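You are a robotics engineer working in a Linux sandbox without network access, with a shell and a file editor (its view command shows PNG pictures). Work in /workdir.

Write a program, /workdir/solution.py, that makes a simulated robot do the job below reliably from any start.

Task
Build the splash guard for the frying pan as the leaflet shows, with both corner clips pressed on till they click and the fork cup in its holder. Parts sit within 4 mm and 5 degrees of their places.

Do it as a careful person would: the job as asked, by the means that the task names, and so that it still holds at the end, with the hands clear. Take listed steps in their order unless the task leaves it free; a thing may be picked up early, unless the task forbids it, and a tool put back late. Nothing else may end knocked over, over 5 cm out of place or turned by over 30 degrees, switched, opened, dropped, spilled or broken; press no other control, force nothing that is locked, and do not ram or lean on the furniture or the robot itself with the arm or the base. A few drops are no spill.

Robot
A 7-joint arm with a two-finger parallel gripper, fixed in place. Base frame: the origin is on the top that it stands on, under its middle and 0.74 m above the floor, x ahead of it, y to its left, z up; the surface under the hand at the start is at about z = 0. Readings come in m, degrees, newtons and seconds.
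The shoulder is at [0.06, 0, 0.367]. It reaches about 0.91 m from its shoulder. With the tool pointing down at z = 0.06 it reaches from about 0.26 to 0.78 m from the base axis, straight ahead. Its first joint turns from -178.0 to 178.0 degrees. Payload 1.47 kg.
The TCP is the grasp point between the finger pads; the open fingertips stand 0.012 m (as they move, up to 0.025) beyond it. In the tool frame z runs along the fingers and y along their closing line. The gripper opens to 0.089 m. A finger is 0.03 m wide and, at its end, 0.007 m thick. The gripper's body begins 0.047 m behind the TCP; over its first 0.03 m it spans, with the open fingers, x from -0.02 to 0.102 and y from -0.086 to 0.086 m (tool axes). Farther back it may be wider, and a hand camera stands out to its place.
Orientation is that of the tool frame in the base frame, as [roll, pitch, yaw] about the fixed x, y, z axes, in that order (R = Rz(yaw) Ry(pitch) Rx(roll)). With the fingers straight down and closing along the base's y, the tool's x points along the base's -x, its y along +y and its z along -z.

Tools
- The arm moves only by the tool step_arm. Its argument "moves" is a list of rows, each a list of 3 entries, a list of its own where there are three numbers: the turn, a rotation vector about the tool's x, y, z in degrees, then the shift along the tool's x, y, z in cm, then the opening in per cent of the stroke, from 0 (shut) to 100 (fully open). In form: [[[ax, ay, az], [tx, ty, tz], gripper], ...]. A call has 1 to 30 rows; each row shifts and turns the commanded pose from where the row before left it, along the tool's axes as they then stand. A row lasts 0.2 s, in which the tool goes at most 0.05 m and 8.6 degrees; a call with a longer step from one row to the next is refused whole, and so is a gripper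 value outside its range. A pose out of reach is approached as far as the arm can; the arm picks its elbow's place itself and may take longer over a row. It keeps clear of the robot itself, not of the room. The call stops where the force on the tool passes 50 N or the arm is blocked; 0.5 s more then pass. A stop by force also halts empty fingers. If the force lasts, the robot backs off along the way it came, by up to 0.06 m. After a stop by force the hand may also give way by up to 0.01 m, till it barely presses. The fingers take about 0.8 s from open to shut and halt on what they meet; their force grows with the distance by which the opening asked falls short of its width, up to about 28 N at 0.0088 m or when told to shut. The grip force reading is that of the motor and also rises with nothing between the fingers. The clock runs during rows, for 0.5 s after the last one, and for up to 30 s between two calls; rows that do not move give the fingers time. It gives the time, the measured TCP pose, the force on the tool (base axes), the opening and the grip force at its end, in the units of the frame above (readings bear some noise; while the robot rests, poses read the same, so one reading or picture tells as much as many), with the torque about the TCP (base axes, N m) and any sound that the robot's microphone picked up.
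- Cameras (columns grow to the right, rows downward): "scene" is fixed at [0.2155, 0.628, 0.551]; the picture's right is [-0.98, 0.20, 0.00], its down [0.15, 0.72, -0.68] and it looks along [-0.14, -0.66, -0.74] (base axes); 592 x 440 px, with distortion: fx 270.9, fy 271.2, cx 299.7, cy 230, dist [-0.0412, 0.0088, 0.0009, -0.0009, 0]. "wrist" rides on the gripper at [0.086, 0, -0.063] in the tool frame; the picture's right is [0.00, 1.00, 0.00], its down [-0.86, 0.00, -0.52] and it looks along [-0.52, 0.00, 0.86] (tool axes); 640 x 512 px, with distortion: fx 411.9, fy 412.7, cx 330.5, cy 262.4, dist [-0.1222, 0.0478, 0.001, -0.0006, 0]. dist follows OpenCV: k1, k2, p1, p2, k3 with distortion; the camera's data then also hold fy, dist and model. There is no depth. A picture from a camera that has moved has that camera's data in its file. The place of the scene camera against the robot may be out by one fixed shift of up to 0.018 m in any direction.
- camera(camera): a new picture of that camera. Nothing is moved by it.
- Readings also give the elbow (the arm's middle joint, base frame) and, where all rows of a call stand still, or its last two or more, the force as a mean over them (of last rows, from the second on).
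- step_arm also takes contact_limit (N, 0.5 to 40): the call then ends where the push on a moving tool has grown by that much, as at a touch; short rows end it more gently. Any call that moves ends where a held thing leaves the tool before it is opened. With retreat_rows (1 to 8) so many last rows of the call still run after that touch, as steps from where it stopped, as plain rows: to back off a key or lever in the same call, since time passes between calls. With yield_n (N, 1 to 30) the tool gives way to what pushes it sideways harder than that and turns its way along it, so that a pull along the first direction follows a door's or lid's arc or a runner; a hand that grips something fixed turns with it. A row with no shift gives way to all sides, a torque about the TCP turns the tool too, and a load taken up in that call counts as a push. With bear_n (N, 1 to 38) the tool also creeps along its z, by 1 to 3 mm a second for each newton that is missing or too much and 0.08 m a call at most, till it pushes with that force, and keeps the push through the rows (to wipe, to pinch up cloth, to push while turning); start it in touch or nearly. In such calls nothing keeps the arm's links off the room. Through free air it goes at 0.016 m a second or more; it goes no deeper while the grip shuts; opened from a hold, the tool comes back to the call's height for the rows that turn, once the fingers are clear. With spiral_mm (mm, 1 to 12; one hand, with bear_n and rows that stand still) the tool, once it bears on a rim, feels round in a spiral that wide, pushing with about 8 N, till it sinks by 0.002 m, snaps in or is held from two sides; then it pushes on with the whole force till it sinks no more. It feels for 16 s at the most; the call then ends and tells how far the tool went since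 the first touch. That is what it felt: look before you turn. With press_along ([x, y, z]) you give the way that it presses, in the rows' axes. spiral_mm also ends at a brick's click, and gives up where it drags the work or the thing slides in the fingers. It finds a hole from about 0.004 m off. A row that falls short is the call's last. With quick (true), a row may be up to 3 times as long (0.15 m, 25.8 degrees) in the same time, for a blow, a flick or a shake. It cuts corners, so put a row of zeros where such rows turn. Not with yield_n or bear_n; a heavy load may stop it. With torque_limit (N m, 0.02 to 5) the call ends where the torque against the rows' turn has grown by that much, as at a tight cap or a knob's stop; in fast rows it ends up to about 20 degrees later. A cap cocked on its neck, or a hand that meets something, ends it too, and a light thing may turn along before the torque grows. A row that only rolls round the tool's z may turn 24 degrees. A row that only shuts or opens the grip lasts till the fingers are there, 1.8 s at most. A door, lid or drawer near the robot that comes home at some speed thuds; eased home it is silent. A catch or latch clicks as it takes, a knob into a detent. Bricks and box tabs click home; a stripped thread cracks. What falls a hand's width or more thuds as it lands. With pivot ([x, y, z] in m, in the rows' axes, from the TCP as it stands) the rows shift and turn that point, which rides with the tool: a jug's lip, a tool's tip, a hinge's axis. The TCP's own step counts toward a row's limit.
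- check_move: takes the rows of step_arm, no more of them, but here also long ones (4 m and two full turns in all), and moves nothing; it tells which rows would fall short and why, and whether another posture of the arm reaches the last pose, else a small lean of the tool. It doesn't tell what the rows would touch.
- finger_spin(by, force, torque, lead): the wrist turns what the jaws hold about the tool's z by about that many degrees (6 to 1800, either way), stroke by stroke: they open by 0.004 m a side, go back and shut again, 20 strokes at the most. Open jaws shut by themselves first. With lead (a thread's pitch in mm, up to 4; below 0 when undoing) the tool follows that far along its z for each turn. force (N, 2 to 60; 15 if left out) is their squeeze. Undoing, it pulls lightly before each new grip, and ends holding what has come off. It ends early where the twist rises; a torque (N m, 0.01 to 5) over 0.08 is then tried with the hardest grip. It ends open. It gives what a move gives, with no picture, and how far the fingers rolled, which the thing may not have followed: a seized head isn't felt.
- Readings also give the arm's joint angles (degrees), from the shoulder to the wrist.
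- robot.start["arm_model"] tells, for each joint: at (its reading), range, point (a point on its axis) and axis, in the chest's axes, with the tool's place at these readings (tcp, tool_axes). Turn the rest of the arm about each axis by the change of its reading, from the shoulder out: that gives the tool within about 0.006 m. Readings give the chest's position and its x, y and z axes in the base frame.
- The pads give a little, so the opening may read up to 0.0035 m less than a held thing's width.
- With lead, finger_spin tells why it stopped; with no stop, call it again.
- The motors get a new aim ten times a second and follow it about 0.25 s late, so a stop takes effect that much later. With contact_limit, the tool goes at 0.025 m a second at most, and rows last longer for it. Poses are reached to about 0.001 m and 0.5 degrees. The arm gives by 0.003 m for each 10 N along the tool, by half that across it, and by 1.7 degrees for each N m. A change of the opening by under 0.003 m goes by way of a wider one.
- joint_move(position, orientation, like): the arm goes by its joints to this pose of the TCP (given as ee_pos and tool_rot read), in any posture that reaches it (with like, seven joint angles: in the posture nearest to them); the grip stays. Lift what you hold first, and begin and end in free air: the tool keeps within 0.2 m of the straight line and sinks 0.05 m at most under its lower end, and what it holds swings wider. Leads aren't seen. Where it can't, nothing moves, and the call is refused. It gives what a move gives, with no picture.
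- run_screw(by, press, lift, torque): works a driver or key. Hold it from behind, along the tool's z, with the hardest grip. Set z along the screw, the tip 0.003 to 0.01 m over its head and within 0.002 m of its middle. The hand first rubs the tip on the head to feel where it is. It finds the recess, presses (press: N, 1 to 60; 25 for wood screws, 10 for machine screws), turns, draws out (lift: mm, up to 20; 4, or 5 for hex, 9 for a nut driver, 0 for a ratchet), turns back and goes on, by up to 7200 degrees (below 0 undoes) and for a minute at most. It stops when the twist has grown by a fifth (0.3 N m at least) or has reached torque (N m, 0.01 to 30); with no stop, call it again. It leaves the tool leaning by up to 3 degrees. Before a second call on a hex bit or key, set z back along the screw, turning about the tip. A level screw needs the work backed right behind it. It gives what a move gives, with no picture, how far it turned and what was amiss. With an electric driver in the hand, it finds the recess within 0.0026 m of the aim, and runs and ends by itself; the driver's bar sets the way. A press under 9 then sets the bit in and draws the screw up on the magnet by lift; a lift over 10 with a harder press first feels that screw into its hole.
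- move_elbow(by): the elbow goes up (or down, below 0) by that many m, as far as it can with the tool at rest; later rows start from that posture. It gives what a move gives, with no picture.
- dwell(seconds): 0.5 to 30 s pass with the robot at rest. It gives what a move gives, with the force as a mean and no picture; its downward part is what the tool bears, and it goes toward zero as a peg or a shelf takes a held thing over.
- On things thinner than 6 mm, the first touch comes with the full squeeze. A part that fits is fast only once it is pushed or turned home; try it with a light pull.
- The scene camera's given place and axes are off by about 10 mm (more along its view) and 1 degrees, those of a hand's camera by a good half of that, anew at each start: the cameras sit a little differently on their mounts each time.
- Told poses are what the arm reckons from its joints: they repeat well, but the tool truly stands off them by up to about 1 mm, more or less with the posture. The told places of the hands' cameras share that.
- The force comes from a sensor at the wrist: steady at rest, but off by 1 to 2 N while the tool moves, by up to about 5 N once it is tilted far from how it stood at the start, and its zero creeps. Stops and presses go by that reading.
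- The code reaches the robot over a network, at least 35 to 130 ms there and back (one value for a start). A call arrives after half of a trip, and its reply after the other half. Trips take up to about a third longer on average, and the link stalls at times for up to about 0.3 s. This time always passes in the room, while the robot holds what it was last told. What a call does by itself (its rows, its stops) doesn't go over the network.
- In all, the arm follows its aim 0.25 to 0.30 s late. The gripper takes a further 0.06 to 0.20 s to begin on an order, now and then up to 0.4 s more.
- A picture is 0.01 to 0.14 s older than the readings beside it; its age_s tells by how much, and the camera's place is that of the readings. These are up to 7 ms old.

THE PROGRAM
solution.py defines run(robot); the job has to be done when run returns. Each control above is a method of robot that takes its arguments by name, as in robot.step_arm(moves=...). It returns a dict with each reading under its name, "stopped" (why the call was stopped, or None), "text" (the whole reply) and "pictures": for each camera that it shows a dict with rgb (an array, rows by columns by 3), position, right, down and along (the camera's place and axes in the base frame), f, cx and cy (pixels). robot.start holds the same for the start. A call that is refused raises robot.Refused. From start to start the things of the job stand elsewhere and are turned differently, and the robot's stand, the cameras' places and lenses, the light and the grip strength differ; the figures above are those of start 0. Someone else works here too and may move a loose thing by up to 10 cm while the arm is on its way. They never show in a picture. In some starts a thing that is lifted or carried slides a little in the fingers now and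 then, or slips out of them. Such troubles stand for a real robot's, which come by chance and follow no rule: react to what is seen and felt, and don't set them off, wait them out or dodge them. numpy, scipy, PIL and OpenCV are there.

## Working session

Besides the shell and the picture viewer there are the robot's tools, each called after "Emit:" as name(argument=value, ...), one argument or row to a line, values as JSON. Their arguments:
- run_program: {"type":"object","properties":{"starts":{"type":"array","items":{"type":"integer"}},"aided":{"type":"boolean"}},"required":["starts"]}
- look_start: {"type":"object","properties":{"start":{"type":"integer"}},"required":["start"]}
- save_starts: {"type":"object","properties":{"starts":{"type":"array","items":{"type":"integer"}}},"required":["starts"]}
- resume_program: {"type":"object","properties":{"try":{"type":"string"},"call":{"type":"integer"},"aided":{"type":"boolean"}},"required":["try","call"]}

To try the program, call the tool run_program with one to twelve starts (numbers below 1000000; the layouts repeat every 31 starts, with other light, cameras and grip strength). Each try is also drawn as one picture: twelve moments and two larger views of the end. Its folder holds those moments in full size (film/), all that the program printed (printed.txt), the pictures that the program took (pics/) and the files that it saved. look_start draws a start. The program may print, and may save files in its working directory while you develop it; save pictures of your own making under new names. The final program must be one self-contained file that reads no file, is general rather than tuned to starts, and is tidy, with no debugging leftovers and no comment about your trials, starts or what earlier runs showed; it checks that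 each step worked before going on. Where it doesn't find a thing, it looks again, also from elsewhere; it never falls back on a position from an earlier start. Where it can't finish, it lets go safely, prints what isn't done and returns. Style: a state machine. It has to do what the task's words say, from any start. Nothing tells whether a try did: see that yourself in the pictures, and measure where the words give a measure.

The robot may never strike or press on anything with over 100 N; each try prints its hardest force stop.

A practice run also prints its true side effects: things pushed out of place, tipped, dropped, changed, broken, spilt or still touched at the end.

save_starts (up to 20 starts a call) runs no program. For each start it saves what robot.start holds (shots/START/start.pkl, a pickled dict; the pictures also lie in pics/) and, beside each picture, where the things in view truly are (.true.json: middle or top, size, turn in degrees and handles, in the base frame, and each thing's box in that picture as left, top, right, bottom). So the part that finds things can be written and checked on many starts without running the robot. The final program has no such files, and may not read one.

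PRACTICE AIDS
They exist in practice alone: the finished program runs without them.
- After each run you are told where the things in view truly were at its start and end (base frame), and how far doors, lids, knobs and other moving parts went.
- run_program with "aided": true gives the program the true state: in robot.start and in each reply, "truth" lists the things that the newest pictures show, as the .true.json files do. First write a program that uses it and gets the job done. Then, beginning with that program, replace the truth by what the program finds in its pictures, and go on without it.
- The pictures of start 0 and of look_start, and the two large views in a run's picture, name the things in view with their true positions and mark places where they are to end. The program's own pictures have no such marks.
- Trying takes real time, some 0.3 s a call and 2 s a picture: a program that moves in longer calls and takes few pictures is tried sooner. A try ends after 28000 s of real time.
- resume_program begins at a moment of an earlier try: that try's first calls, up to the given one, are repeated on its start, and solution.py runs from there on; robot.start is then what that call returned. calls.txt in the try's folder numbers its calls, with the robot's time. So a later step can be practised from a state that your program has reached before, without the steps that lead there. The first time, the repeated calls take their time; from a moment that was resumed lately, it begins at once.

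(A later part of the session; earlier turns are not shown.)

Emit:
run_program(
  starts=[290,291,292,293,294,295,296,297],
  aided=true,
)

```text
start 290: the program ran to its end; ended at 1001 s after 421 calls; force stops 0; side effects: none; picture: runs/031_start290/film.png
truly, at the start (base frame, m): splash guard foot middle [0.355, 0.229, 0.033], turned -1.0 degrees; wide guard panel middle [0.355, -0.105, 0.083], turned -12.0 degrees; guard wing middle [0.366, -0.051, 0.083], turned 168.0 degrees; guard wing middle [0.377, 0.003, 0.083], turned 168.0 degrees; fork cup middle [0.436, 0.628, 0.043], turned 127.0 degrees; corner clip middle [0.394, 0.451, 0.02], turned 73.0 degrees; corner clip middle [0.518, 0.44, 0.012], turned -104.0 degrees; teal clip board middle [0.346, 0.492, 0.004], turned 80.0 degrees
truly, at the end (base frame, m): splash guard foot middle [0.355, 0.229, 0.033], turned -1.0 degrees; wide guard panel middle [0.329, 0.321, 0.091], turned -1.0 degrees; guard wing middle [0.366, -0.053, 0.083], turned 168.0 degrees; guard wing middle [0.409, 0.09, 0.032], turned 156.0 degrees; fork cup middle [0.436, 0.628, 0.043], turned 127.0 degrees; corner clip middle [0.394, 0.451, 0.02], turned 73.0 degrees; corner clip middle [0.518, 0.44, 0.012], turned -104.0 degrees; teal clip board middle [0.346, 0.492, 0.004], turned 80.0 degrees; splash guard leaflet middle [0.017, 0.484, 0.133], turned 88.0 degrees
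carry: the wing by the holder has slipped out of the fingers
approach: the wing by the holder is not where it was
approach: the wing by the holder is not where it was
approach: the wing by the holder is not where it was
approach: the wing by the holder is not where it was
approach: the wing by the holder is not where it was
grip: the fingers shut to 0.0 m, not on the wing by the holder
Not done: the wing by the holder, the other wing, the clip by the holder, the other clip, the fork cup

start 291: the program ran to its end; ended at 490 s after 199 calls; force stops 0; side effects: none; picture: runs/031_start291/film.png
truly, at the start (base frame, m): splash guard foot middle [0.308, 0.264, 0.033], turned 89.0 degrees; wide guard panel middle [0.325, -0.084, 0.083], turned 1.0 degrees; guard wing middle [0.324, -0.029, 0.083], turned -179.0 degrees; guard wing middle [0.323, 0.026, 0.083], turned -179.0 degrees; fork cup middle [0.233, 0.766, 0.043], turned -85.0 degrees; corner clip middle [0.464, 0.282, 0.012], turned -175.0 degrees; corner clip middle [0.477, 0.469, 0.012], turned -173.0 degrees; slotted panel board middle [0.324, -0.032, 0.019], turned 91.0 degrees
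truly, at the end (base frame, m): splash guard foot middle [0.308, 0.264, 0.033], turned 89.0 degrees; wide guard panel middle [0.331, -0.047, 0.083], turned 5.0 degrees; guard wing middle [0.325, -0.039, 0.083], turned -175.0 degrees; guard wing middle [0.32, 0.007, 0.083], turned -175.0 degrees; fork cup middle [0.233, 0.766, 0.043], turned -85.0 degrees; corner clip middle [0.464, 0.282, 0.012], turned -175.0 degrees; corner clip middle [0.477, 0.469, 0.012], turned -173.0 degrees; slotted panel board middle [0.324, -0.043, 0.019], turned 95.0 degrees
carry: the wide panel has slipped out of the fingers
grip: the fingers shut to 0.0083 m, not on the wide panel
grip: the fingers shut to 0.008 m, not on the wide panel
grip: the fingers shut to 0.008 m, not on the wide panel
grip: the fingers shut to 0.008 m, not on the wide panel
grip: the fingers shut to 0.0077 m, not on the wide panel
grip: the hand met something on its way down
Not done: the wide panel, the wing by the holder, the other wing, the clip by the holder, the other clip, the fork cup

start 292: the program ran to its end; ended at 659 s after 307 calls; force stops 0; side effects: sg wing on the floor; picture: runs/031_start292/film.png
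truly, at the start (base frame, m): splash guard foot middle [0.325, 0.233, 0.033], turned -99.0 degrees; wide guard panel middle [0.351, -0.133, 0.083], turned -6.0 degrees; guard wing middle [0.357, -0.079, 0.083], turned 174.0 degrees; guard wing middle [0.362, -0.024, 0.083], turned 174.0 degrees; fork cup middle [0.235, 0.691, 0.043], turned -40.0 degrees; corner clip middle [0.492, 0.368, 0.012], turned 164.0 degrees; corner clip middle [0.515, 0.259, 0.012], turned -160.0 degrees; teal clip board middle [0.37, 0.508, 0.004], turned 90.0 degrees
truly, at the end (base frame, m): splash guard foot middle [0.325, 0.233, 0.033], turned -99.0 degrees; wide guard panel middle [0.42, 0.247, 0.091], turned 81.0 degrees; guard wing middle [0.304, 0.128, 0.091], turned -9.0 degrees; fork cup middle [0.235, 0.691, 0.043], turned -40.0 degrees; corner clip middle [0.492, 0.368, 0.012], turned 164.0 degrees; corner clip middle [0.515, 0.259, 0.012], turned -160.0 degrees; teal clip board middle [0.37, 0.508, 0.004], turned 90.0 degrees
carry: the wing by the holder has slipped out of the fingers
carry: the other wing has slipped out of the fingers
grip: the fingers shut to 0.0 m, not on the other wing
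grip: the fingers shut to 0.0 m, not on the other wing
grip: the fingers shut to 0.0 m, not on the other wing
plan: there is no grip that brings the other wing to its place
Not done: the other wing, the clip by the holder, the other clip, the fork cup

start 293: the program ran to its end; ended at 566 s after 282 calls; force stops 0; side effects: sg back on the floor; sg back was dropped, not set down; picture: runs/031_start293/film.png
truly, at the start (base frame, m): splash guard foot middle [0.31, 0.227, 0.033], turned -104.0 degrees; wide guard panel middle [0.329, -0.139, 0.083], turned 2.0 degrees; guard wing middle [0.327, -0.084, 0.083], turned -178.0 degrees; guard wing middle [0.325, -0.029, 0.083], turned -178.0 degrees; fork cup middle [0.161, 0.548, 0.024], turned -90.0 degrees; corner clip middle [0.375, 0.476, 0.02], turned 83.0 degrees; corner clip middle [0.471, 0.564, 0.012], turned -28.0 degrees; slotted panel board middle [0.327, -0.086, 0.019], turned 92.0 degrees
truly, at the end (base frame, m): splash guard foot middle [0.31, 0.227, 0.033], turned -104.0 degrees; wide guard panel middle [1.383, -0.016, -0.738], turned 170.0 degrees; guard wing middle [0.327, -0.089, 0.083], turned -178.0 degrees; guard wing middle [0.325, -0.034, 0.083], turned -178.0 degrees; fork cup middle [0.161, 0.548, 0.024], turned -90.0 degrees; corner clip middle [0.375, 0.476, 0.02], turned 83.0 degrees; corner clip middle [0.471, 0.564, 0.012], turned -28.0 degrees; teal clip board middle [0.32, 0.508, 0.004], turned 90.0 degrees
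carry: the wide panel has slipped out of the fingers
grip: the fingers shut to 0.0 m, not on the wide panel
approach: the wide panel is not where it was
grip: the fingers shut to 0.0 m, not on the wide panel
search: the wide panel is nowhere to be seen
Not done: the wide panel, the wing by the holder, the other wing, the clip by the holder, the other clip, the fork cup

start 294: the program ran to its end; ended at 307 s after 158 calls; force stops 0; side effects: sg wing was dropped, not set down; sg wing was dropped, not set down; picture: runs/031_start294/film.png
truly, at the start (base frame, m): splash guard foot middle [0.317, 0.232, 0.033], turned 90.0 degrees; wide guard panel middle [0.315, -0.129, 0.083], turned -2.0 degrees; guard wing middle [0.316, -0.074, 0.083], turned 178.0 degrees; guard wing middle [0.318, -0.018, 0.083], turned 178.0 degrees; fork cup middle [0.247, 0.508, 0.051], turned 36.0 degrees; corner clip middle [0.3, 0.687, 0.012], turned -158.0 degrees; corner clip middle [0.474, 0.523, 0.012], turned -101.0 degrees
truly, at the end (base frame, m): splash guard foot middle [0.317, 0.232, 0.033], turned 90.0 degrees; wide guard panel middle [0.226, 0.204, 0.091], turned 90.0 degrees; guard wing middle [0.322, 0.003, 0.049], turned 177.0 degrees; guard wing middle [0.322, 0.339, 0.091], turned -180.0 degrees; fork cup middle [0.247, 0.508, 0.051], turned 36.0 degrees; corner clip middle [0.3, 0.687, 0.012], turned -158.0 degrees; corner clip middle [0.474, 0.523, 0.012], turned -101.0 degrees; slotted panel board middle [0.316, -0.076, 0.019], turned 88.0 degrees
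carry: the wing by the holder has slipped out of the fingers
carry: the other wing has slipped out of the fingers
plan: there is no grip that brings the other wing to its place
plan: there is no grip that brings the other wing to its place
Not done: the other wing, the clip by the holder, the other clip, the fork cup

start 295: the program ran to its end; ended at 371 s after 182 calls; force stops 0; side effects: sg wing was dropped, not set down; sg wing was dropped, not set down; picture: runs/031_start295/film.png
truly, at the start (base frame, m): splash guard foot middle [0.36, 0.176, 0.033], turned 96.0 degrees; wide guard panel middle [0.348, -0.187, 0.083], turned -4.0 degrees; guard wing middle [0.352, -0.132, 0.083], turned 176.0 degrees; guard wing middle [0.356, -0.077, 0.083], turned 176.0 degrees; fork cup middle [0.309, 0.438, 0.051], turned 160.0 degrees; corner clip middle [0.428, 0.422, 0.02], turned 86.0 degrees; corner clip middle [0.415, 0.571, 0.012], turned 112.0 degrees; teal clip board middle [0.372, 0.451, 0.004], turned 93.0 degrees; splash guard leaflet middle [-0.021, 0.437, 0.133], turned 102.0 degrees
truly, at the end (base frame, m): splash guard foot middle [0.36, 0.176, 0.033], turned 96.0 degrees; wide guard panel middle [0.271, 0.14, 0.091], turned 96.0 degrees; guard wing middle [0.381, 0.015, 0.091], turned -174.0 degrees; guard wing middle [0.353, 0.283, 0.091], turned -174.0 degrees; fork cup middle [0.309, 0.438, 0.051], turned 160.0 degrees; corner clip middle [0.428, 0.422, 0.02], turned 86.0 degrees; corner clip middle [0.415, 0.571, 0.012], turned 112.0 degrees; slotted panel board middle [0.352, -0.134, 0.019], turned 86.0 degrees
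carry: the wing by the holder has slipped out of the fingers
carry: the wing by the holder has slipped out of the fingers
carry: the other wing has slipped out of the fingers
Not done: the clip by the holder, the other clip, the fork cup

start 296: the program ran to its end; ended at 632 s after 300 calls; force stops 0; side effects: none; picture: runs/031_start296/film.png
truly, at the start (base frame, m): splash guard foot middle [0.33, 0.281, 0.033], turned -88.0 degrees; wide guard panel middle [0.396, -0.092, 0.083], turned 2.0 degrees; guard wing middle [0.395, -0.037, 0.083], turned -178.0 degrees; guard wing middle [0.393, 0.019, 0.083], turned -178.0 degrees; fork cup middle [0.507, 0.44, 0.043], turned 70.0 degrees; corner clip middle [0.508, 0.312, 0.012], turned 39.0 degrees; corner clip middle [0.491, 0.679, 0.012], turned 135.0 degrees; teal clip board middle [0.37, 0.558, 0.004], turned 90.0 degrees; splash guard leaflet middle [0.003, 0.534, 0.133], turned 83.0 degrees
truly, at the end (base frame, m): splash guard foot middle [0.33, 0.281, 0.033], turned -88.0 degrees; wide guard panel middle [0.422, 0.312, 0.091], turned 92.0 degrees; guard wing middle [0.329, 0.174, 0.091], turned 1.0 degrees; guard wing middle [0.409, 0.336, 0.075], turned 92.0 degrees; fork cup middle [0.507, 0.44, 0.043], turned 70.0 degrees; corner clip middle [0.491, 0.679, 0.012], turned 135.0 degrees; slotted panel board middle [0.395, -0.039, 0.019], turned 92.0 degrees
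carry: the wide panel has slipped out of the fingers
carry: the wing by the holder has slipped out of the fingers
plan: there is no grip that brings the other wing to its place
search: the other wing is nowhere to be seen
search: the other wing is nowhere to be seen
Not done: the other wing, the clip by the holder, the other clip, the fork cup

start 297: the program ran to its end; ended at 472 s after 194 calls; force stops 0; side effects: none; picture: runs/031_start297/film.png
truly, at the start (base frame, m): splash guard foot middle [0.392, 0.17, 0.033], turned 93.0 degrees; wide guard panel middle [0.361, -0.191, 0.083], turned -3.0 degrees; guard wing middle [0.364, -0.136, 0.083], turned 177.0 degrees; guard wing middle [0.367, -0.081, 0.083], turned 177.0 degrees; fork cup middle [0.29, 0.602, 0.043], turned 130.0 degrees; corner clip middle [0.501, 0.535, 0.012], turned 99.0 degrees; corner clip middle [0.373, 0.614, 0.012], turned 125.0 degrees; slotted panel board middle [0.364, -0.139, 0.019], turned 87.0 degrees
truly, at the end (base frame, m): splash guard foot middle [0.392, 0.17, 0.033], turned 93.0 degrees; wide guard panel middle [0.384, -0.163, 0.083], turned 5.0 degrees; guard wing middle [0.365, -0.156, 0.083], turned -175.0 degrees; guard wing middle [0.359, -0.109, 0.083], turned -175.0 degrees; fork cup middle [0.29, 0.602, 0.043], turned 130.0 degrees; corner clip middle [0.501, 0.535, 0.012], turned 99.0 degrees; corner clip middle [0.373, 0.614, 0.012], turned 125.0 degrees; slotted panel board middle [0.363, -0.16, 0.019], turned 95.0 degrees
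carry: the wide panel has slipped out of the fingers
grip: the fingers shut to 0.0116 m, not on the wide panel
grip: the fingers shut to 0.0065 m, not on the wide panel
grip: the fingers shut to 0.0108 m, not on the wide panel
grip: the fingers shut to 0.0076 m, not on the wide panel
grip: the fingers shut to 0.0076 m, not on the wide panel
grip: the hand met something on its way down
Not done: the wide panel, the wing by the holder, the other wing, the clip by the holder, the other clip, the fork cup
```

```bash
cd /workdir; for s in 290 291 292 293; do echo == $s; grep -A40 "DROP" runs/031_start$s/log.txt | grep "DROP\|find\|from\|over v\|width\|!!\|GONE" | grep -v "slipped" | head -n 16 | sed 's/array//; s/guard //g; s/  */ /g' | cut -c1-170; done
```

```text
== 290
 DROP test at 0.021
 find FALLEN wing ('wing', ([0.371, 0.349, 0.091]), 11, 0.79, 'true-est[38.1 -259.1 -59.5] tilt 11/77')
 from [0.371 0.349 0.091] tilt 11 to [0.462 0.222 0.091] lean 11 0 cost 44 grip [ 0. 0. 55.2] 
 over v40 NONE true-est[38.1 -259.1 -59.5] tilt 11/77
 !! Setback the wing by the holder is not where it was [0.3697, 0.3595, 0.2754] 0.0184
 find FALLEN wing ('wing', ([0.326, 0.363, 0.057]), 34, 0.81, 'true-est[82.9 -273.2 -25.0] tilt 34/77')
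 from [0.326 0.363 0.057] tilt 34 to [0.462 0.222 0.091] lean 34 0 cost 40 grip [ 0. 0. 55.2] 
 over v61 NONE true-est[82.9 -273.2 -25.0] tilt 34/77
 !! Setback the wing by the holder is not where it was [0.3268, 0.3939, 0.2334] 0.0181
 find FALLEN wing ('wing', ([0.372, 0.348, 0.09 ]), 11, 0.8, 'true-est[37.1 -257.9 -58.3] tilt 11/77')
 from [0.372 0.348 0.09 ] tilt 11 to [0.462 0.222 0.091] lean 11 0 cost 55 grip [ 0. 0. 55.2] 
 over v76 NONE true-est[37.1 -257.9 -58.3] tilt 11/77
 !! Setback the wing by the holder is not where it was [0.3703, 0.3579, 0.2742] 0.0175
 find FALLEN wing ('wing', ([0.326, 0.361, 0.054]), 34, 0.8, 'true-est[82.6 -271.3 -22.5] tilt 34/77')
== 291
 DROP test at 0.048
 GONE v14 wing [ 0.325 -0.029 0.084] true-est[-0.7 2.2 -1.4] tilt 2/4
 find wide panel ('wing', ([ 0.323, -0.029, 0.084]), 2, 0.64, 'true-est[0.5 2.1 -0.9] tilt 2/4')
 find FALLEN wide panel ('wide panel', ([ 0.331, -0.044, 0.085]), 12, 0.91, 'true-est[0.1 -0.2 -2.7] tilt 12/12')
 from [ 0.331 -0.044 0.085] tilt 12 to [0.215 0.238 0.091] lean 12 0 cost 44 grip [ 0. 0. 71.2] 
 over v16 [-0. 0.4 -0.1] 0.90 true-est[0.2 -0.6 -2.6] tilt 12/12
 !! Setback the fingers shut to 0.0083 m, not on the wide panel [0.3282, -0.0278, 0.1545] 0.0083
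 GONE v17 wing [0.323 0.025 0.084] true-est[-1.9 -13.4 -1.5] tilt 2/4
 find FALLEN wide panel ('wide panel', ([ 0.331, -0.045, 0.084]), 10, 0.87, 'true-est[-0.3 0.1 -1.5] tilt 10/10')
 from [ 0.331 -0.045 0.084] tilt 10 to [0.215 0.238 0.091] lean 18 15 cost 139 grip [36.302 0. 71.193] 
 over v21 [-0.3 3.2 -0.6] 0.91 true-est[-0.0 -3.1 -0.9] tilt 10/10
 !! Setback the fingers shut to 0.008 m, not on the wide panel [0.3654, -0.0258, 0.1536] 0.008
 GONE v24 wing [ 0.323 -0.029 0.084] true-est[1.5 -5.9 -0.9] tilt 2/4
 find FALLEN wide panel ('wide panel', ([ 0.331, -0.043, 0.086]), 8, 0.81, 'true-est[0.0 -1.1 -3.6] tilt 8/8')
 from [ 0.331 -0.043 0.086] tilt 8 to [0.215 0.239 0.091] lean 17 15 cost 67 grip [ 0.052 0. 55.193] 
 over v26 [ 0. -0.1 0. ] 0.87 true-est[-0.0 -1.0 -3.7] tilt 8/8
== 292
 DROP test at 0.017
 find FALLEN wing ('wing', ([0.412, 0.197, 0.093]), 0, 0.8, 'true-est[-55.3 -276.0 -10.0] tilt 0/2')
 from [ 0.357 -0.08 0.083] tilt 2 to [0.304 0.128 0.091] lean 2 0 cost 15 grip [ 0. 0. 55.2] 
 over v23 [ 0. 0.2 -0. ] 0.97 true-est[-0.3 0.6 0.1] tilt 2/2
 width 0.0029 held [ 0.619 -0. -0.29 ]
 from [0.412 0.197 0.093] tilt 0 to [0.346 0.395 0.091] lean 0 0 cost 33 grip [ 0. 0. 55.2] 
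 over v29 [ 1.9 -0.3 -0. ] 0.94 true-est[-109.8 -68.9 -2.0] tilt 0/0
 width 0.0029 held [-0.751 0. 0.195]
 find FALLEN wing ('wing', ([0.1 , 0.514, 0.076]), 10, 0.76, 'true-est[203.8 -385.7 14.7] tilt 10/0')
 from [0.1 0.514 0.076] tilt 10 to [0.346 0.394 0.091] lean 10 0 cost 17 grip [ 0. 0. 55.2] 
== 293
 DROP test at 0.082
 GONE v15 wing [ 0.326 -0.084 0.083] true-est[0.9 -4.9 -0.4] tilt 2/4
 GONE v15 wing [ 0.326 -0.029 0.084] true-est[-0.8 -5.2 -0.8] tilt 2/4
 find wide panel ('wing', ([ 0.326, -0.089, 0.083]), 4, 0.82, 'true-est[1.0 0.3 -0.3] tilt 4/4')
 find wide panel ('wing', ([ 0.324, -0.035, 0.084]), 3, 0.92, 'true-est[1.1 0.9 -0.5] tilt 3/4')
 find FALLEN wide panel ('wide panel', ([0.08 , 0.48 , 0.079]), 11, 0.8, 'true-est[1302.6 -496.5 -817.3] tilt 11/90')
 from [0.08 0.48 0.079] tilt 11 to [0.406 0.231 0.091] lean 11 0 cost 16 grip [ 0. 0. 55.2] 
 over v20 [ 3.1 -1. -0.6] 0.52 true-est[1299.4 -495.5 -816.6] tilt 11/90
 !! Setback the fingers shut to 0.0 m, not on the wide panel [0.0935, 0.4765, 0.1329] 0.0
 find FALLEN wide panel ('wide panel', ([0.08 , 0.48 , 0.079]), 11, 0.81, 'true-est[1302.8 -496.3 -816.8] tilt 11/90')
 from [0.08 0.48 0.079] tilt 11 to [0.406 0.231 0.091] lean 19 15 cost 41 grip [ 0.052 0. 55.193] 
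 over v35 NONE true-est[1302.8 -496.3 -816.8] tilt 11/90
 !! Setback the wide panel is not where it was [0.0902, 0.4767, 0.263] 0.0179
 find FALLEN wide panel ('wide panel', ([0.08 , 0.48 , 0.079]), 11, 0.82, 'true-est[1303.0 -496.4 -816.9] tilt 11/90')
 from [0.08 0.48 0.079] tilt 11 to [0.406 0.23 0.091] lean 11 0 cost 76 grip [ 0. 0. 55.2] 
 over v56 [ 3.2 -1. -0.6] 0.52 true-est[1299.8 -495.4 -816.2] tilt 11/90
```

```bash
cd /workdir && for s in 294 295 296 297; do echo == $s; grep -A40 "DROP" runs/031_start$s/log.txt | grep "DROP\|find\|from\|over v\|width\|!!\|GONE" | grep -v "slipped" | head -n 18 | sed 's/array//; s/guard //g; s/  */ /g' | cut -c1-170; done
```

```text
== 294
 DROP test at 0.010
 find FALLEN wing ('wing', ([0.319, 0.029, 0.076]), 28, 0.9, 'true-est[-0.2 0.3 -0.7] tilt 28/28')
 from [0.319 0.029 0.076] tilt 28 to [0.321 0.339 0.091] lean 28 0 cost 32 grip [ 0. 0. 55.2] 
 over v22 [-0. 0.4 -0.2] 0.91 true-est[-0.2 -0.1 -0.4] tilt 28/28
 width 0.0029 held [0.028 0. 0.357]
 from [ 0.316 -0.072 0.083] tilt 2 to [0.323 0.07 0.091] lean 2 0 cost 6 grip [ 0. 0. 55.2] 
 over v26 [-0. -1.1 0. ] 0.95 true-est[-0.3 -0.6 -0.4] tilt 2/2
 width 0.0029 held [ 0.933 0. -0.678]
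 DROP test at 0.027
 find FALLEN wing ('wing', ([0.323, 0.004, 0.05 ]), 72, 0.87, 'true-est[-0.6 -0.6 -0.6] tilt 72/72')
 !! DeadEnd there is no grip that brings the other wing to its place [0.3178, 0.324, 0.3169] 0.0888
 !! DeadEnd there is no grip that brings the other wing to its place [0.3633, -0.0141, 0.3285] 0.0888
== 295
 DROP test at 0.026
 find FALLEN wing ('wing', ([ 0.357, -0.023, 0.074]), 14, 0.93, 'true-est[0.3 0.1 -0.6] tilt 14/14')
 from [ 0.357 -0.023 0.074] tilt 14 to [0.353 0.283 0.091] lean 14 0 cost 18 grip [ 0. 0. 55.2] 
 over v22 [-0. 0.6 -0.1] 0.99 true-est[0.3 -0.4 -0.5] tilt 14/14
 width 0.0032 held [ 0.721 -0. -0.117]
 find FALLEN wing ('wing', ([ 0.363, -0.01 , 0.073]), 13, 0.93, 'true-est[0.4 -0.9 -0.3] tilt 13/13')
 from [ 0.363 -0.01 0.073] tilt 13 to [0.352 0.283 0.091] lean 13 0 cost 17 grip [ 0. 0. 55.2] 
 over v27 [-0.1 0.3 -0.1] 0.99 true-est[0.5 -1.2 -0.2] tilt 13/13
 width 0.0032 held [ 0.348 -0. -0.169]
 from [ 0.351 -0.13 0.083] tilt 2 to [0.381 0.015 0.091] lean 2 0 cost 5 grip [ 0. 0. 55.2] 
 over v31 [-0.1 -0.8 0. ] 0.91 true-est[1.0 -0.8 0.1] tilt 2/2
 DROP test at 0.068
 find FALLEN wing ('wing', ([ 0.363, -0.033, 0.078]), 24, 0.92, 'true-est[0.8 -0.8 -0.8] tilt 24/24')
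 from [ 0.363 -0.033 0.078] tilt 24 to [0.38 0.015 0.091] lean 24 0 cost 28 grip [ 0. 0. 55.2] 
 over v38 [-0. 0.3 -0.1] 0.86 true-est[0.8 -1.1 -0.6] tilt 24/24
 width 0.0032 held [ 0.126 -0. -0.234]
== 296
 DROP test at 0.058
 find FALLEN wing ('wing', ([0.416, 0.338, 0.099]), 5, 0.79, 'true-est[-6.3 -2.1 -24.3] tilt 5/172')
 from [ 0.396 -0.037 0.084] tilt 2 to [0.329 0.174 0.091] lean 2 0 cost 16 grip [ 0. 0. 55.2] 
 over v30 [ 0. -0.1 0. ] 1.00 true-est[-0.9 0.8 -0.8] tilt 2/2
 width 0.0027 held [0.766 0. 0.267]
 find FALLEN wing ('wing', ([0.433, 0.357, 0.072]), 0, 0.91, 'true-est[-24.1 -21.3 2.7] tilt 0/173')
 !! DeadEnd there is no grip that brings the other wing to its place [0.4954, 0.3583, 0.3518] 0.0888
 GONE v43 wing [0.436 0.347 0.072] true-est[-26.9 -11.0 2.8] tilt 0/173
 !! DeadEnd the other wing is nowhere to be seen [0.3894, -0.0203, 0.3281] 0.0888
== 297
 DROP test at 0.010
 find FALLEN wide panel ('wide panel', ([ 0.382, -0.158, 0.08 ]), 18, 0.88, 'true-est[0.3 -0.3 -0.3] tilt 18/18')
 from [ 0.382 -0.158 0.08 ] tilt 18 to [0.301 0.137 0.091] lean 18 0 cost 51 grip [ 0. 0. 71.2] 
 over v16 [ 0. 0. -0.] 0.90 true-est[0.3 -0.3 -0.3] tilt 18/18
 !! Setback the fingers shut to 0.0116 m, not on the wide panel [0.3819, -0.1352, 0.1482] 0.0116
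 GONE v17 wing [ 0.368 -0.081 0.083] true-est[-2.5 -13.7 -0.1] tilt 2/4
 GONE v19 wing [ 0.364 -0.136 0.083] true-est[0.1 -5.8 -0.3] tilt 2/4
 find wide panel ('wing', ([ 0.39 , -0.137, 0.083]), 1, 0.41, 'true-est[-25.7 -4.9 -0.3] tilt 1/4')
 find FALLEN wide panel ('wide panel', ([ 0.381, -0.161, 0.081]), 16, 0.88, 'true-est[-0.3 -0.3 0.1] tilt 16/16')
 from [ 0.381 -0.161 0.081] tilt 16 to [0.301 0.137 0.091] lean 16 0 cost 48 grip [-72.5 0. 71.2] 
 over v21 [ 0. 0.3 -0.1] 0.86 true-est[-0.3 -0.7 0.2] tilt 16/16
 !! Setback the fingers shut to 0.0065 m, not on the wide panel [0.4542, -0.1422, 0.1491] 0.0065
 GONE v23 wing [ 0.39 -0.137 0.083] true-est[-25.7 -8.9 -0.3] tilt 1/4
 GONE v24 slotted panel board [ 0.364 -0.138 -0. ] true-est[0.0 -12.2 19.0] tilt 0/0
 find slotted panel board ('slotted panel board', ([ 0.364, -0.15 , -0. ]), 0, 0.75, 'true-est[0.4 -0.4 19.0] tilt 0/0')
 find wide panel ('wing', ([ 0.367, -0.099, 0.084]), 3, 0.82, 'true-est[0.3 0.3 -0.5] tilt 3/4')
 find FALLEN wide panel ('wide panel', ([ 0.383, -0.167, 0.082]), 15, 0.89, 'true-est[0.6 -0.2 -0.5] tilt 15/15')
 from [ 0.383 -0.167 0.082] tilt 15 to [0.301 0.137 0.091] lean 21 15 cost 66 grip [ 0.052 0. 71.193] 
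```

```bash
cd /workdir && ls && wc -l src/*.py && cat mk.sh && cat src/a_geometry.py src/b_shapes.py
```

```text
dev
mk.sh
pics
runs
shots
solution.py
src
src_v14
src_v20
src_v23
src_v25
src_v29
src_v30
start0
tab.py
tab.txt
   92 src/a_geometry.py
  157 src/b_shapes.py
  306 src/c_vision.py
  291 src/d_find.py
  278 src/e_arm.py
  194 src/f_plan.py
  436 src/g_machine.py
 1754 total
#!/bin/bash
cd /workdir
if [ "$1" = final ]; then cat src/[a-y]_*.py > solution.py; else cat src/[a-y]_*.py dev/harness.py > solution.py; fi
python3 -c "import solution" && rm -rf __pycache__ && wc -l solution.py
"""Builds the splash guard: wide panel, two wings, two corner clips, fork cup.

Things are found by fitting edge models of them to wrist-camera pictures, grasps are
chosen with a model of the arm and of what stands round it, and a state machine runs the
leaflet's steps, checking each one before the next.  Units: m, degrees, newtons.
"""
import itertools
from collections import Counter, namedtuple
from functools import cached_property, lru_cache, partial

import cv2
import numpy as np
from scipy.spatial import ConvexHull
from scipy.spatial.transform import Rotation

UP = np.array([0.0, 0.0, 1.0])


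# ------------------------------------------------------------------------------ geometry

def turn(x=0.0, y=0.0, z=0.0):
    """The rotation matrix of a rotation vector in degrees."""
    return cv2.Rodrigues(np.radians([float(x), float(y), float(z)]))[0]


def turn_of(matrix):
    """The rotation vector of a rotation matrix, in degrees."""
    return Rotation.from_matrix(matrix).as_rotvec(degrees=True)


def wrap(angle, period=360.0):
    return (angle + period / 2) % period - period / 2


def length(vector):
    return np.linalg.norm(vector, axis=-1)


def bearing(vector):
    return np.degrees(np.arctan2(vector[1], vector[0]))


def angle_between(a, b):
    return np.degrees(np.arccos(np.clip(a @ b / length(a) / length(b), -1, 1)))


class Pose:
    """A place p and axes R; a * b is b given in a's frame, a(points) carries points out of it."""

    def __init__(self, p=(0, 0, 0), R=None):
        self.p = np.array(p, float)
        self.R = np.eye(3) if R is None else R

    def __mul__(self, other):
        return Pose(self.p + self.R @ other.p, self.R @ other.R)

    def __call__(self, points):
        return np.asarray(points) @ self.R.T + self.p

    def local(self, points):
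        return (np.asarray(points) - self.p) @ self.R

    def inverse(self):
        return Pose(-self.p @ self.R, self.R.T)

    def shifted(self, by):
        return Pose(self.p + by, self.R)

    def at_height(self, z):
        return Pose([self.p[0], self.p[1], z], self.R)

    @property
    def yaw(self):
        return bearing(self.R[:, 0])

    @property
    def tilt(self):
        return angle_between(self.R[:, 2], UP)


def level(x, y, z, yaw):
    return Pose([x, y, z], turn(z=yaw))


def lies(pose):
    return 45 < pose.tilt < 135


def pointing_down(heading, pitch=0.0):
    """Tool axes with the fingers down and the camera facing along heading; a positive
    pitch lifts the camera and turns it towards the ground."""
    return turn(z=heading) @ np.diag([-1.0, 1.0, -1.0]) @ turn(y=pitch)


# -------------------------------------------------------------------------------- shapes

def box(x, y, z):
    return np.array(list(itertools.product(x, y, z)), float)


def prism(profile, half_width):
    """The corners of an (x, z) profile drawn out along y."""
    return np.array([[x, y, z] for x, z in profile for y in (-half_width, half_width)])


def circle(radius, z, count=48):
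    """Points on a level circle, and its direction at each."""
    a = np.linspace(0, 2 * np.pi, count, endpoint=False)
    return (np.c_[radius * np.cos(a), radius * np.sin(a), np.full(count, z)],
            np.c_[-np.sin(a), np.cos(a), np.zeros(count)])


def drum(radius, low, high):
    return np.vstack([circle(radius, z, 24)[0] for z in (low, high)])


class Shape:
    """A thing made of convex pieces: points along its edges, and what it hides."""

    def __init__(self, pieces, spacing, smooth=(), rims=()):
        self.pieces, self.corners = pieces, np.vstack([*pieces, *smooth])
        self.hulls = [np.unique(ConvexHull(piece).equations.round(7), axis=0)
                      for piece in [*pieces, *smooth]]
        edges = [edge for piece in pieces for edge in self._edges(piece, spacing)] + list(rims)
        self.points, self.directions = (np.vstack(part) for part in zip(*edges))

    @staticmethod
    def _edges(piece, spacing):
        hull = ConvexHull(piece)
        for i, k in itertools.product(range(len(hull.simplices)), range(3)):
            j = hull.neighbors[i, k]
            a, b = piece[np.delete(hull.simplices[i], k)]
            count = int(length(b - a) / spacing)
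            if j > i and count > 1 and hull.equations[i, :3] @ hull.equations[j, :3] < 0.999:
                along = (np.arange(count)[:, None] + 0.5) / count
                yield a + along * (b - a), np.tile((b - a) / length(b - a), (count, 1))

    def edges(self, eye):
        return self.points, self.directions

    @property
    def balls(self):
        """Its edge points as balls (x, y, z, radius), for finding what it would touch."""
        return np.c_[self.points, np.zeros(len(self.points))][::2]

    def distance(self, points):
        """About how far each point is outside the shape; if far, outside the box round it."""
        low, high = self.corners.min(0), self.corners.max(0)
        rough = length(points - np.clip(points, low, high))
        near, gaps = rough < 0.08, []
        for hull in self.hulls if near.any() else ():
            beyond, upright = hull[:, :3] @ points[near].T + hull[:, 3:], np.abs(hull[:, 2]) < 0.01
            aside, over = beyond[upright].max(0, initial=-1), beyond[~upright].max(0)
            gaps.append(np.hypot(np.maximum(aside, 0), np.maximum(over, 0))
                        + np.minimum(np.maximum(aside, over), 0))
        rough[near] = np.min(gaps, 0, initial=1.0)
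        return rough

    def hides(self, points, eye):
        hidden = np.zeros(len(points), bool)
        for hull in self.hulls:
            inside = -(points @ hull[:, :3].T + hull[:, 3] + 3e-4)
            towards = (eye - points) @ hull[:, :3].T + 1e-12
            crossing = inside / towards
            enters = np.where(towards < 0, crossing, 0).max(1)
            hidden |= np.where(towards > 0, crossing, 1).min(1) > np.maximum(enters, 0)
        return hidden


class CupShape(Shape):
    """An open tube, whose side outline depends on where it is seen from."""

    def __init__(self):
        half = CUP_HEIGHT / 2
        rims = [circle(CUP_RADIUS, half), circle(CUP_RADIUS - 0.003, half),
                circle(CUP_RADIUS - ROUNDING, ROUNDING - half)]
        super().__init__([], 0, [drum(CUP_RADIUS, ROUNDING - half, half)], rims)

    def edges(self, eye):
        aside = np.degrees(np.arccos(CUP_RADIUS / max(length(eye[:2]), CUP_RADIUS)))
        side = np.c_[np.full(24, CUP_RADIUS), np.zeros(24), np.linspace(-0.038, 0.038, 24)]
        sides = [side @ turn(z=bearing(eye) + sign * aside).T for sign in (-1, 1)]
        every = 1 if abs(eye[2]) > 0.4 * length(eye) else 3     # rims seen edge-on run together
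        return (np.vstack([self.points[::every], *sides]),
                np.vstack([self.directions[::every], np.tile(UP, (48, 1))]))


# The foot's frame: origin on the table under the middle of the wide panel's slot, x along
# the arms towards the open end, y towards the cup holder.  Loose parts have theirs in the
# middle; a wing's x points to its cut corner.
PANEL_HEIGHT, WIDE_LENGTH, WING_LENGTH = 0.150, 0.290, 0.188
CLIP_WIDTH, CLIP_HEIGHT = 0.030, 0.024
CUP_RADIUS, CUP_HEIGHT = 0.024, 0.085
ROUNDING = 0.0006       # how far inside a sharp edge a rounded one shows
ARM_Y, JAW_TOP, RING_TOP = 0.135, 0.0655, 0.032
RING = np.array([0.1354, 0.1791, 0.0])
RACK_PITCH, BOARD_TOP = 0.055, 0.008


def foot_shape():
    jaw = [(0.0019, 0.016), (0.006, 0.016), (0.006, JAW_TOP), (0.005, JAW_TOP), (0.0019, 0.06)]
    stop = prism([(0, 0.016), (0.0054, 0.016), (0.0054, 0.0454), (0.004, 0.0454), (0, 0.0358)],
                 0.006)
    pieces = [box((-0.0134, 0.0134), (-0.1526, 0.1526), (0, 0.0157))]
    for side in (-1, 1):
        y = side * ARM_Y
        pieces += [box((0.0134, 0.1982), (y - 0.0133, y + 0.0133), (0, 0.015)),
                   stop + [0.1914, y, 0], (stop[:, [1, 0, 2]] + [0, 0.1464, 0]) * [1, side, 1]]
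        for face in (-1, 1):
            pieces.append(prism(jaw, 0.0139) * [face, 1, 1] + [0, side * 0.085, 0])
            pieces += [prism(jaw, 0.0118)[:, [1, 0, 2]] * [1, face, 1] + [x, y, 0]
                       for x in (0.0401, 0.1552)]
    rims = [(points + RING, along) for points, along in
            (circle(0.0292, RING_TOP), circle(0.0262, RING_TOP))]
    return Shape(pieces, 0.004, [drum(0.0292, 0, RING_TOP) + RING], rims)


def panel_shape(span, cut=(0.0, 0.0)):
    x, z = span / 2, PANEL_HEIGHT / 2
    profile = {(-x, z), (x - cut[0], z), (x, z - cut[1]), (x, -z), (-x, -z)}
    return Shape([prism(sorted(profile), 0.0015)], 0.004)


def clip_shape():
    w, h = CLIP_WIDTH / 2, CLIP_HEIGHT / 2
    leg = np.vstack([box((0.002, w), (0.002, w), (-0.007, 0.002)),
                     box((0.005, w), (0.005, w), (-h,))])
    legs = [leg * [x, y, 1] for x in (-1, 1) for y in (-1, 1)]
    cap = box(*[(ROUNDING - w, w - ROUNDING)] * 2, (0.002 + ROUNDING, h - ROUNDING))
    return Shape([cap, *legs], 0.002)


def board_shape(x, y, *extras):
    return Shape([box((-x / 2, x / 2), (-y / 2, y / 2), (0, BOARD_TOP))], 0.005, extras)


FOOT, CLIP, CUP = foot_shape(), clip_shape(), CupShape()
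WIDE, WING = panel_shape(WIDE_LENGTH), panel_shape(WING_LENGTH, (0.060, 0.040))
PANELS = WIDE, WING
RACK = board_shape(0.310, 0.170, box((-0.07, 0.07), (-0.061, 0.061), (BOARD_TOP, 0.038)))
MAT = board_shape(0.200, 0.130)
LEAFLET = Shape([prism([(0, 0), (-0.192, 0.265), (-0.192, 0)], 0.21)], 0.008)

Thing = namedtuple("Thing", "shape pose")
SHOULDER = np.array([0.06, 0.0, 0.367])
COUNTER, STAND, POST, COLUMN = (Thing(Shape([piece], 0.05), Pose()) for piece in (
    box((-2, 2), (-2, 2), (-0.1, 0)), box((-0.15, 0.138), (-0.14, 0.215), (0, 0.1)),
    drum(0.04, 0, 1.2) + [-0.11, 0.165, 0], drum(0.08, 0, 0.43) + SHOULDER * [1, 1, 0]))
FIXTURES = [COUNTER, STAND, POST]
```

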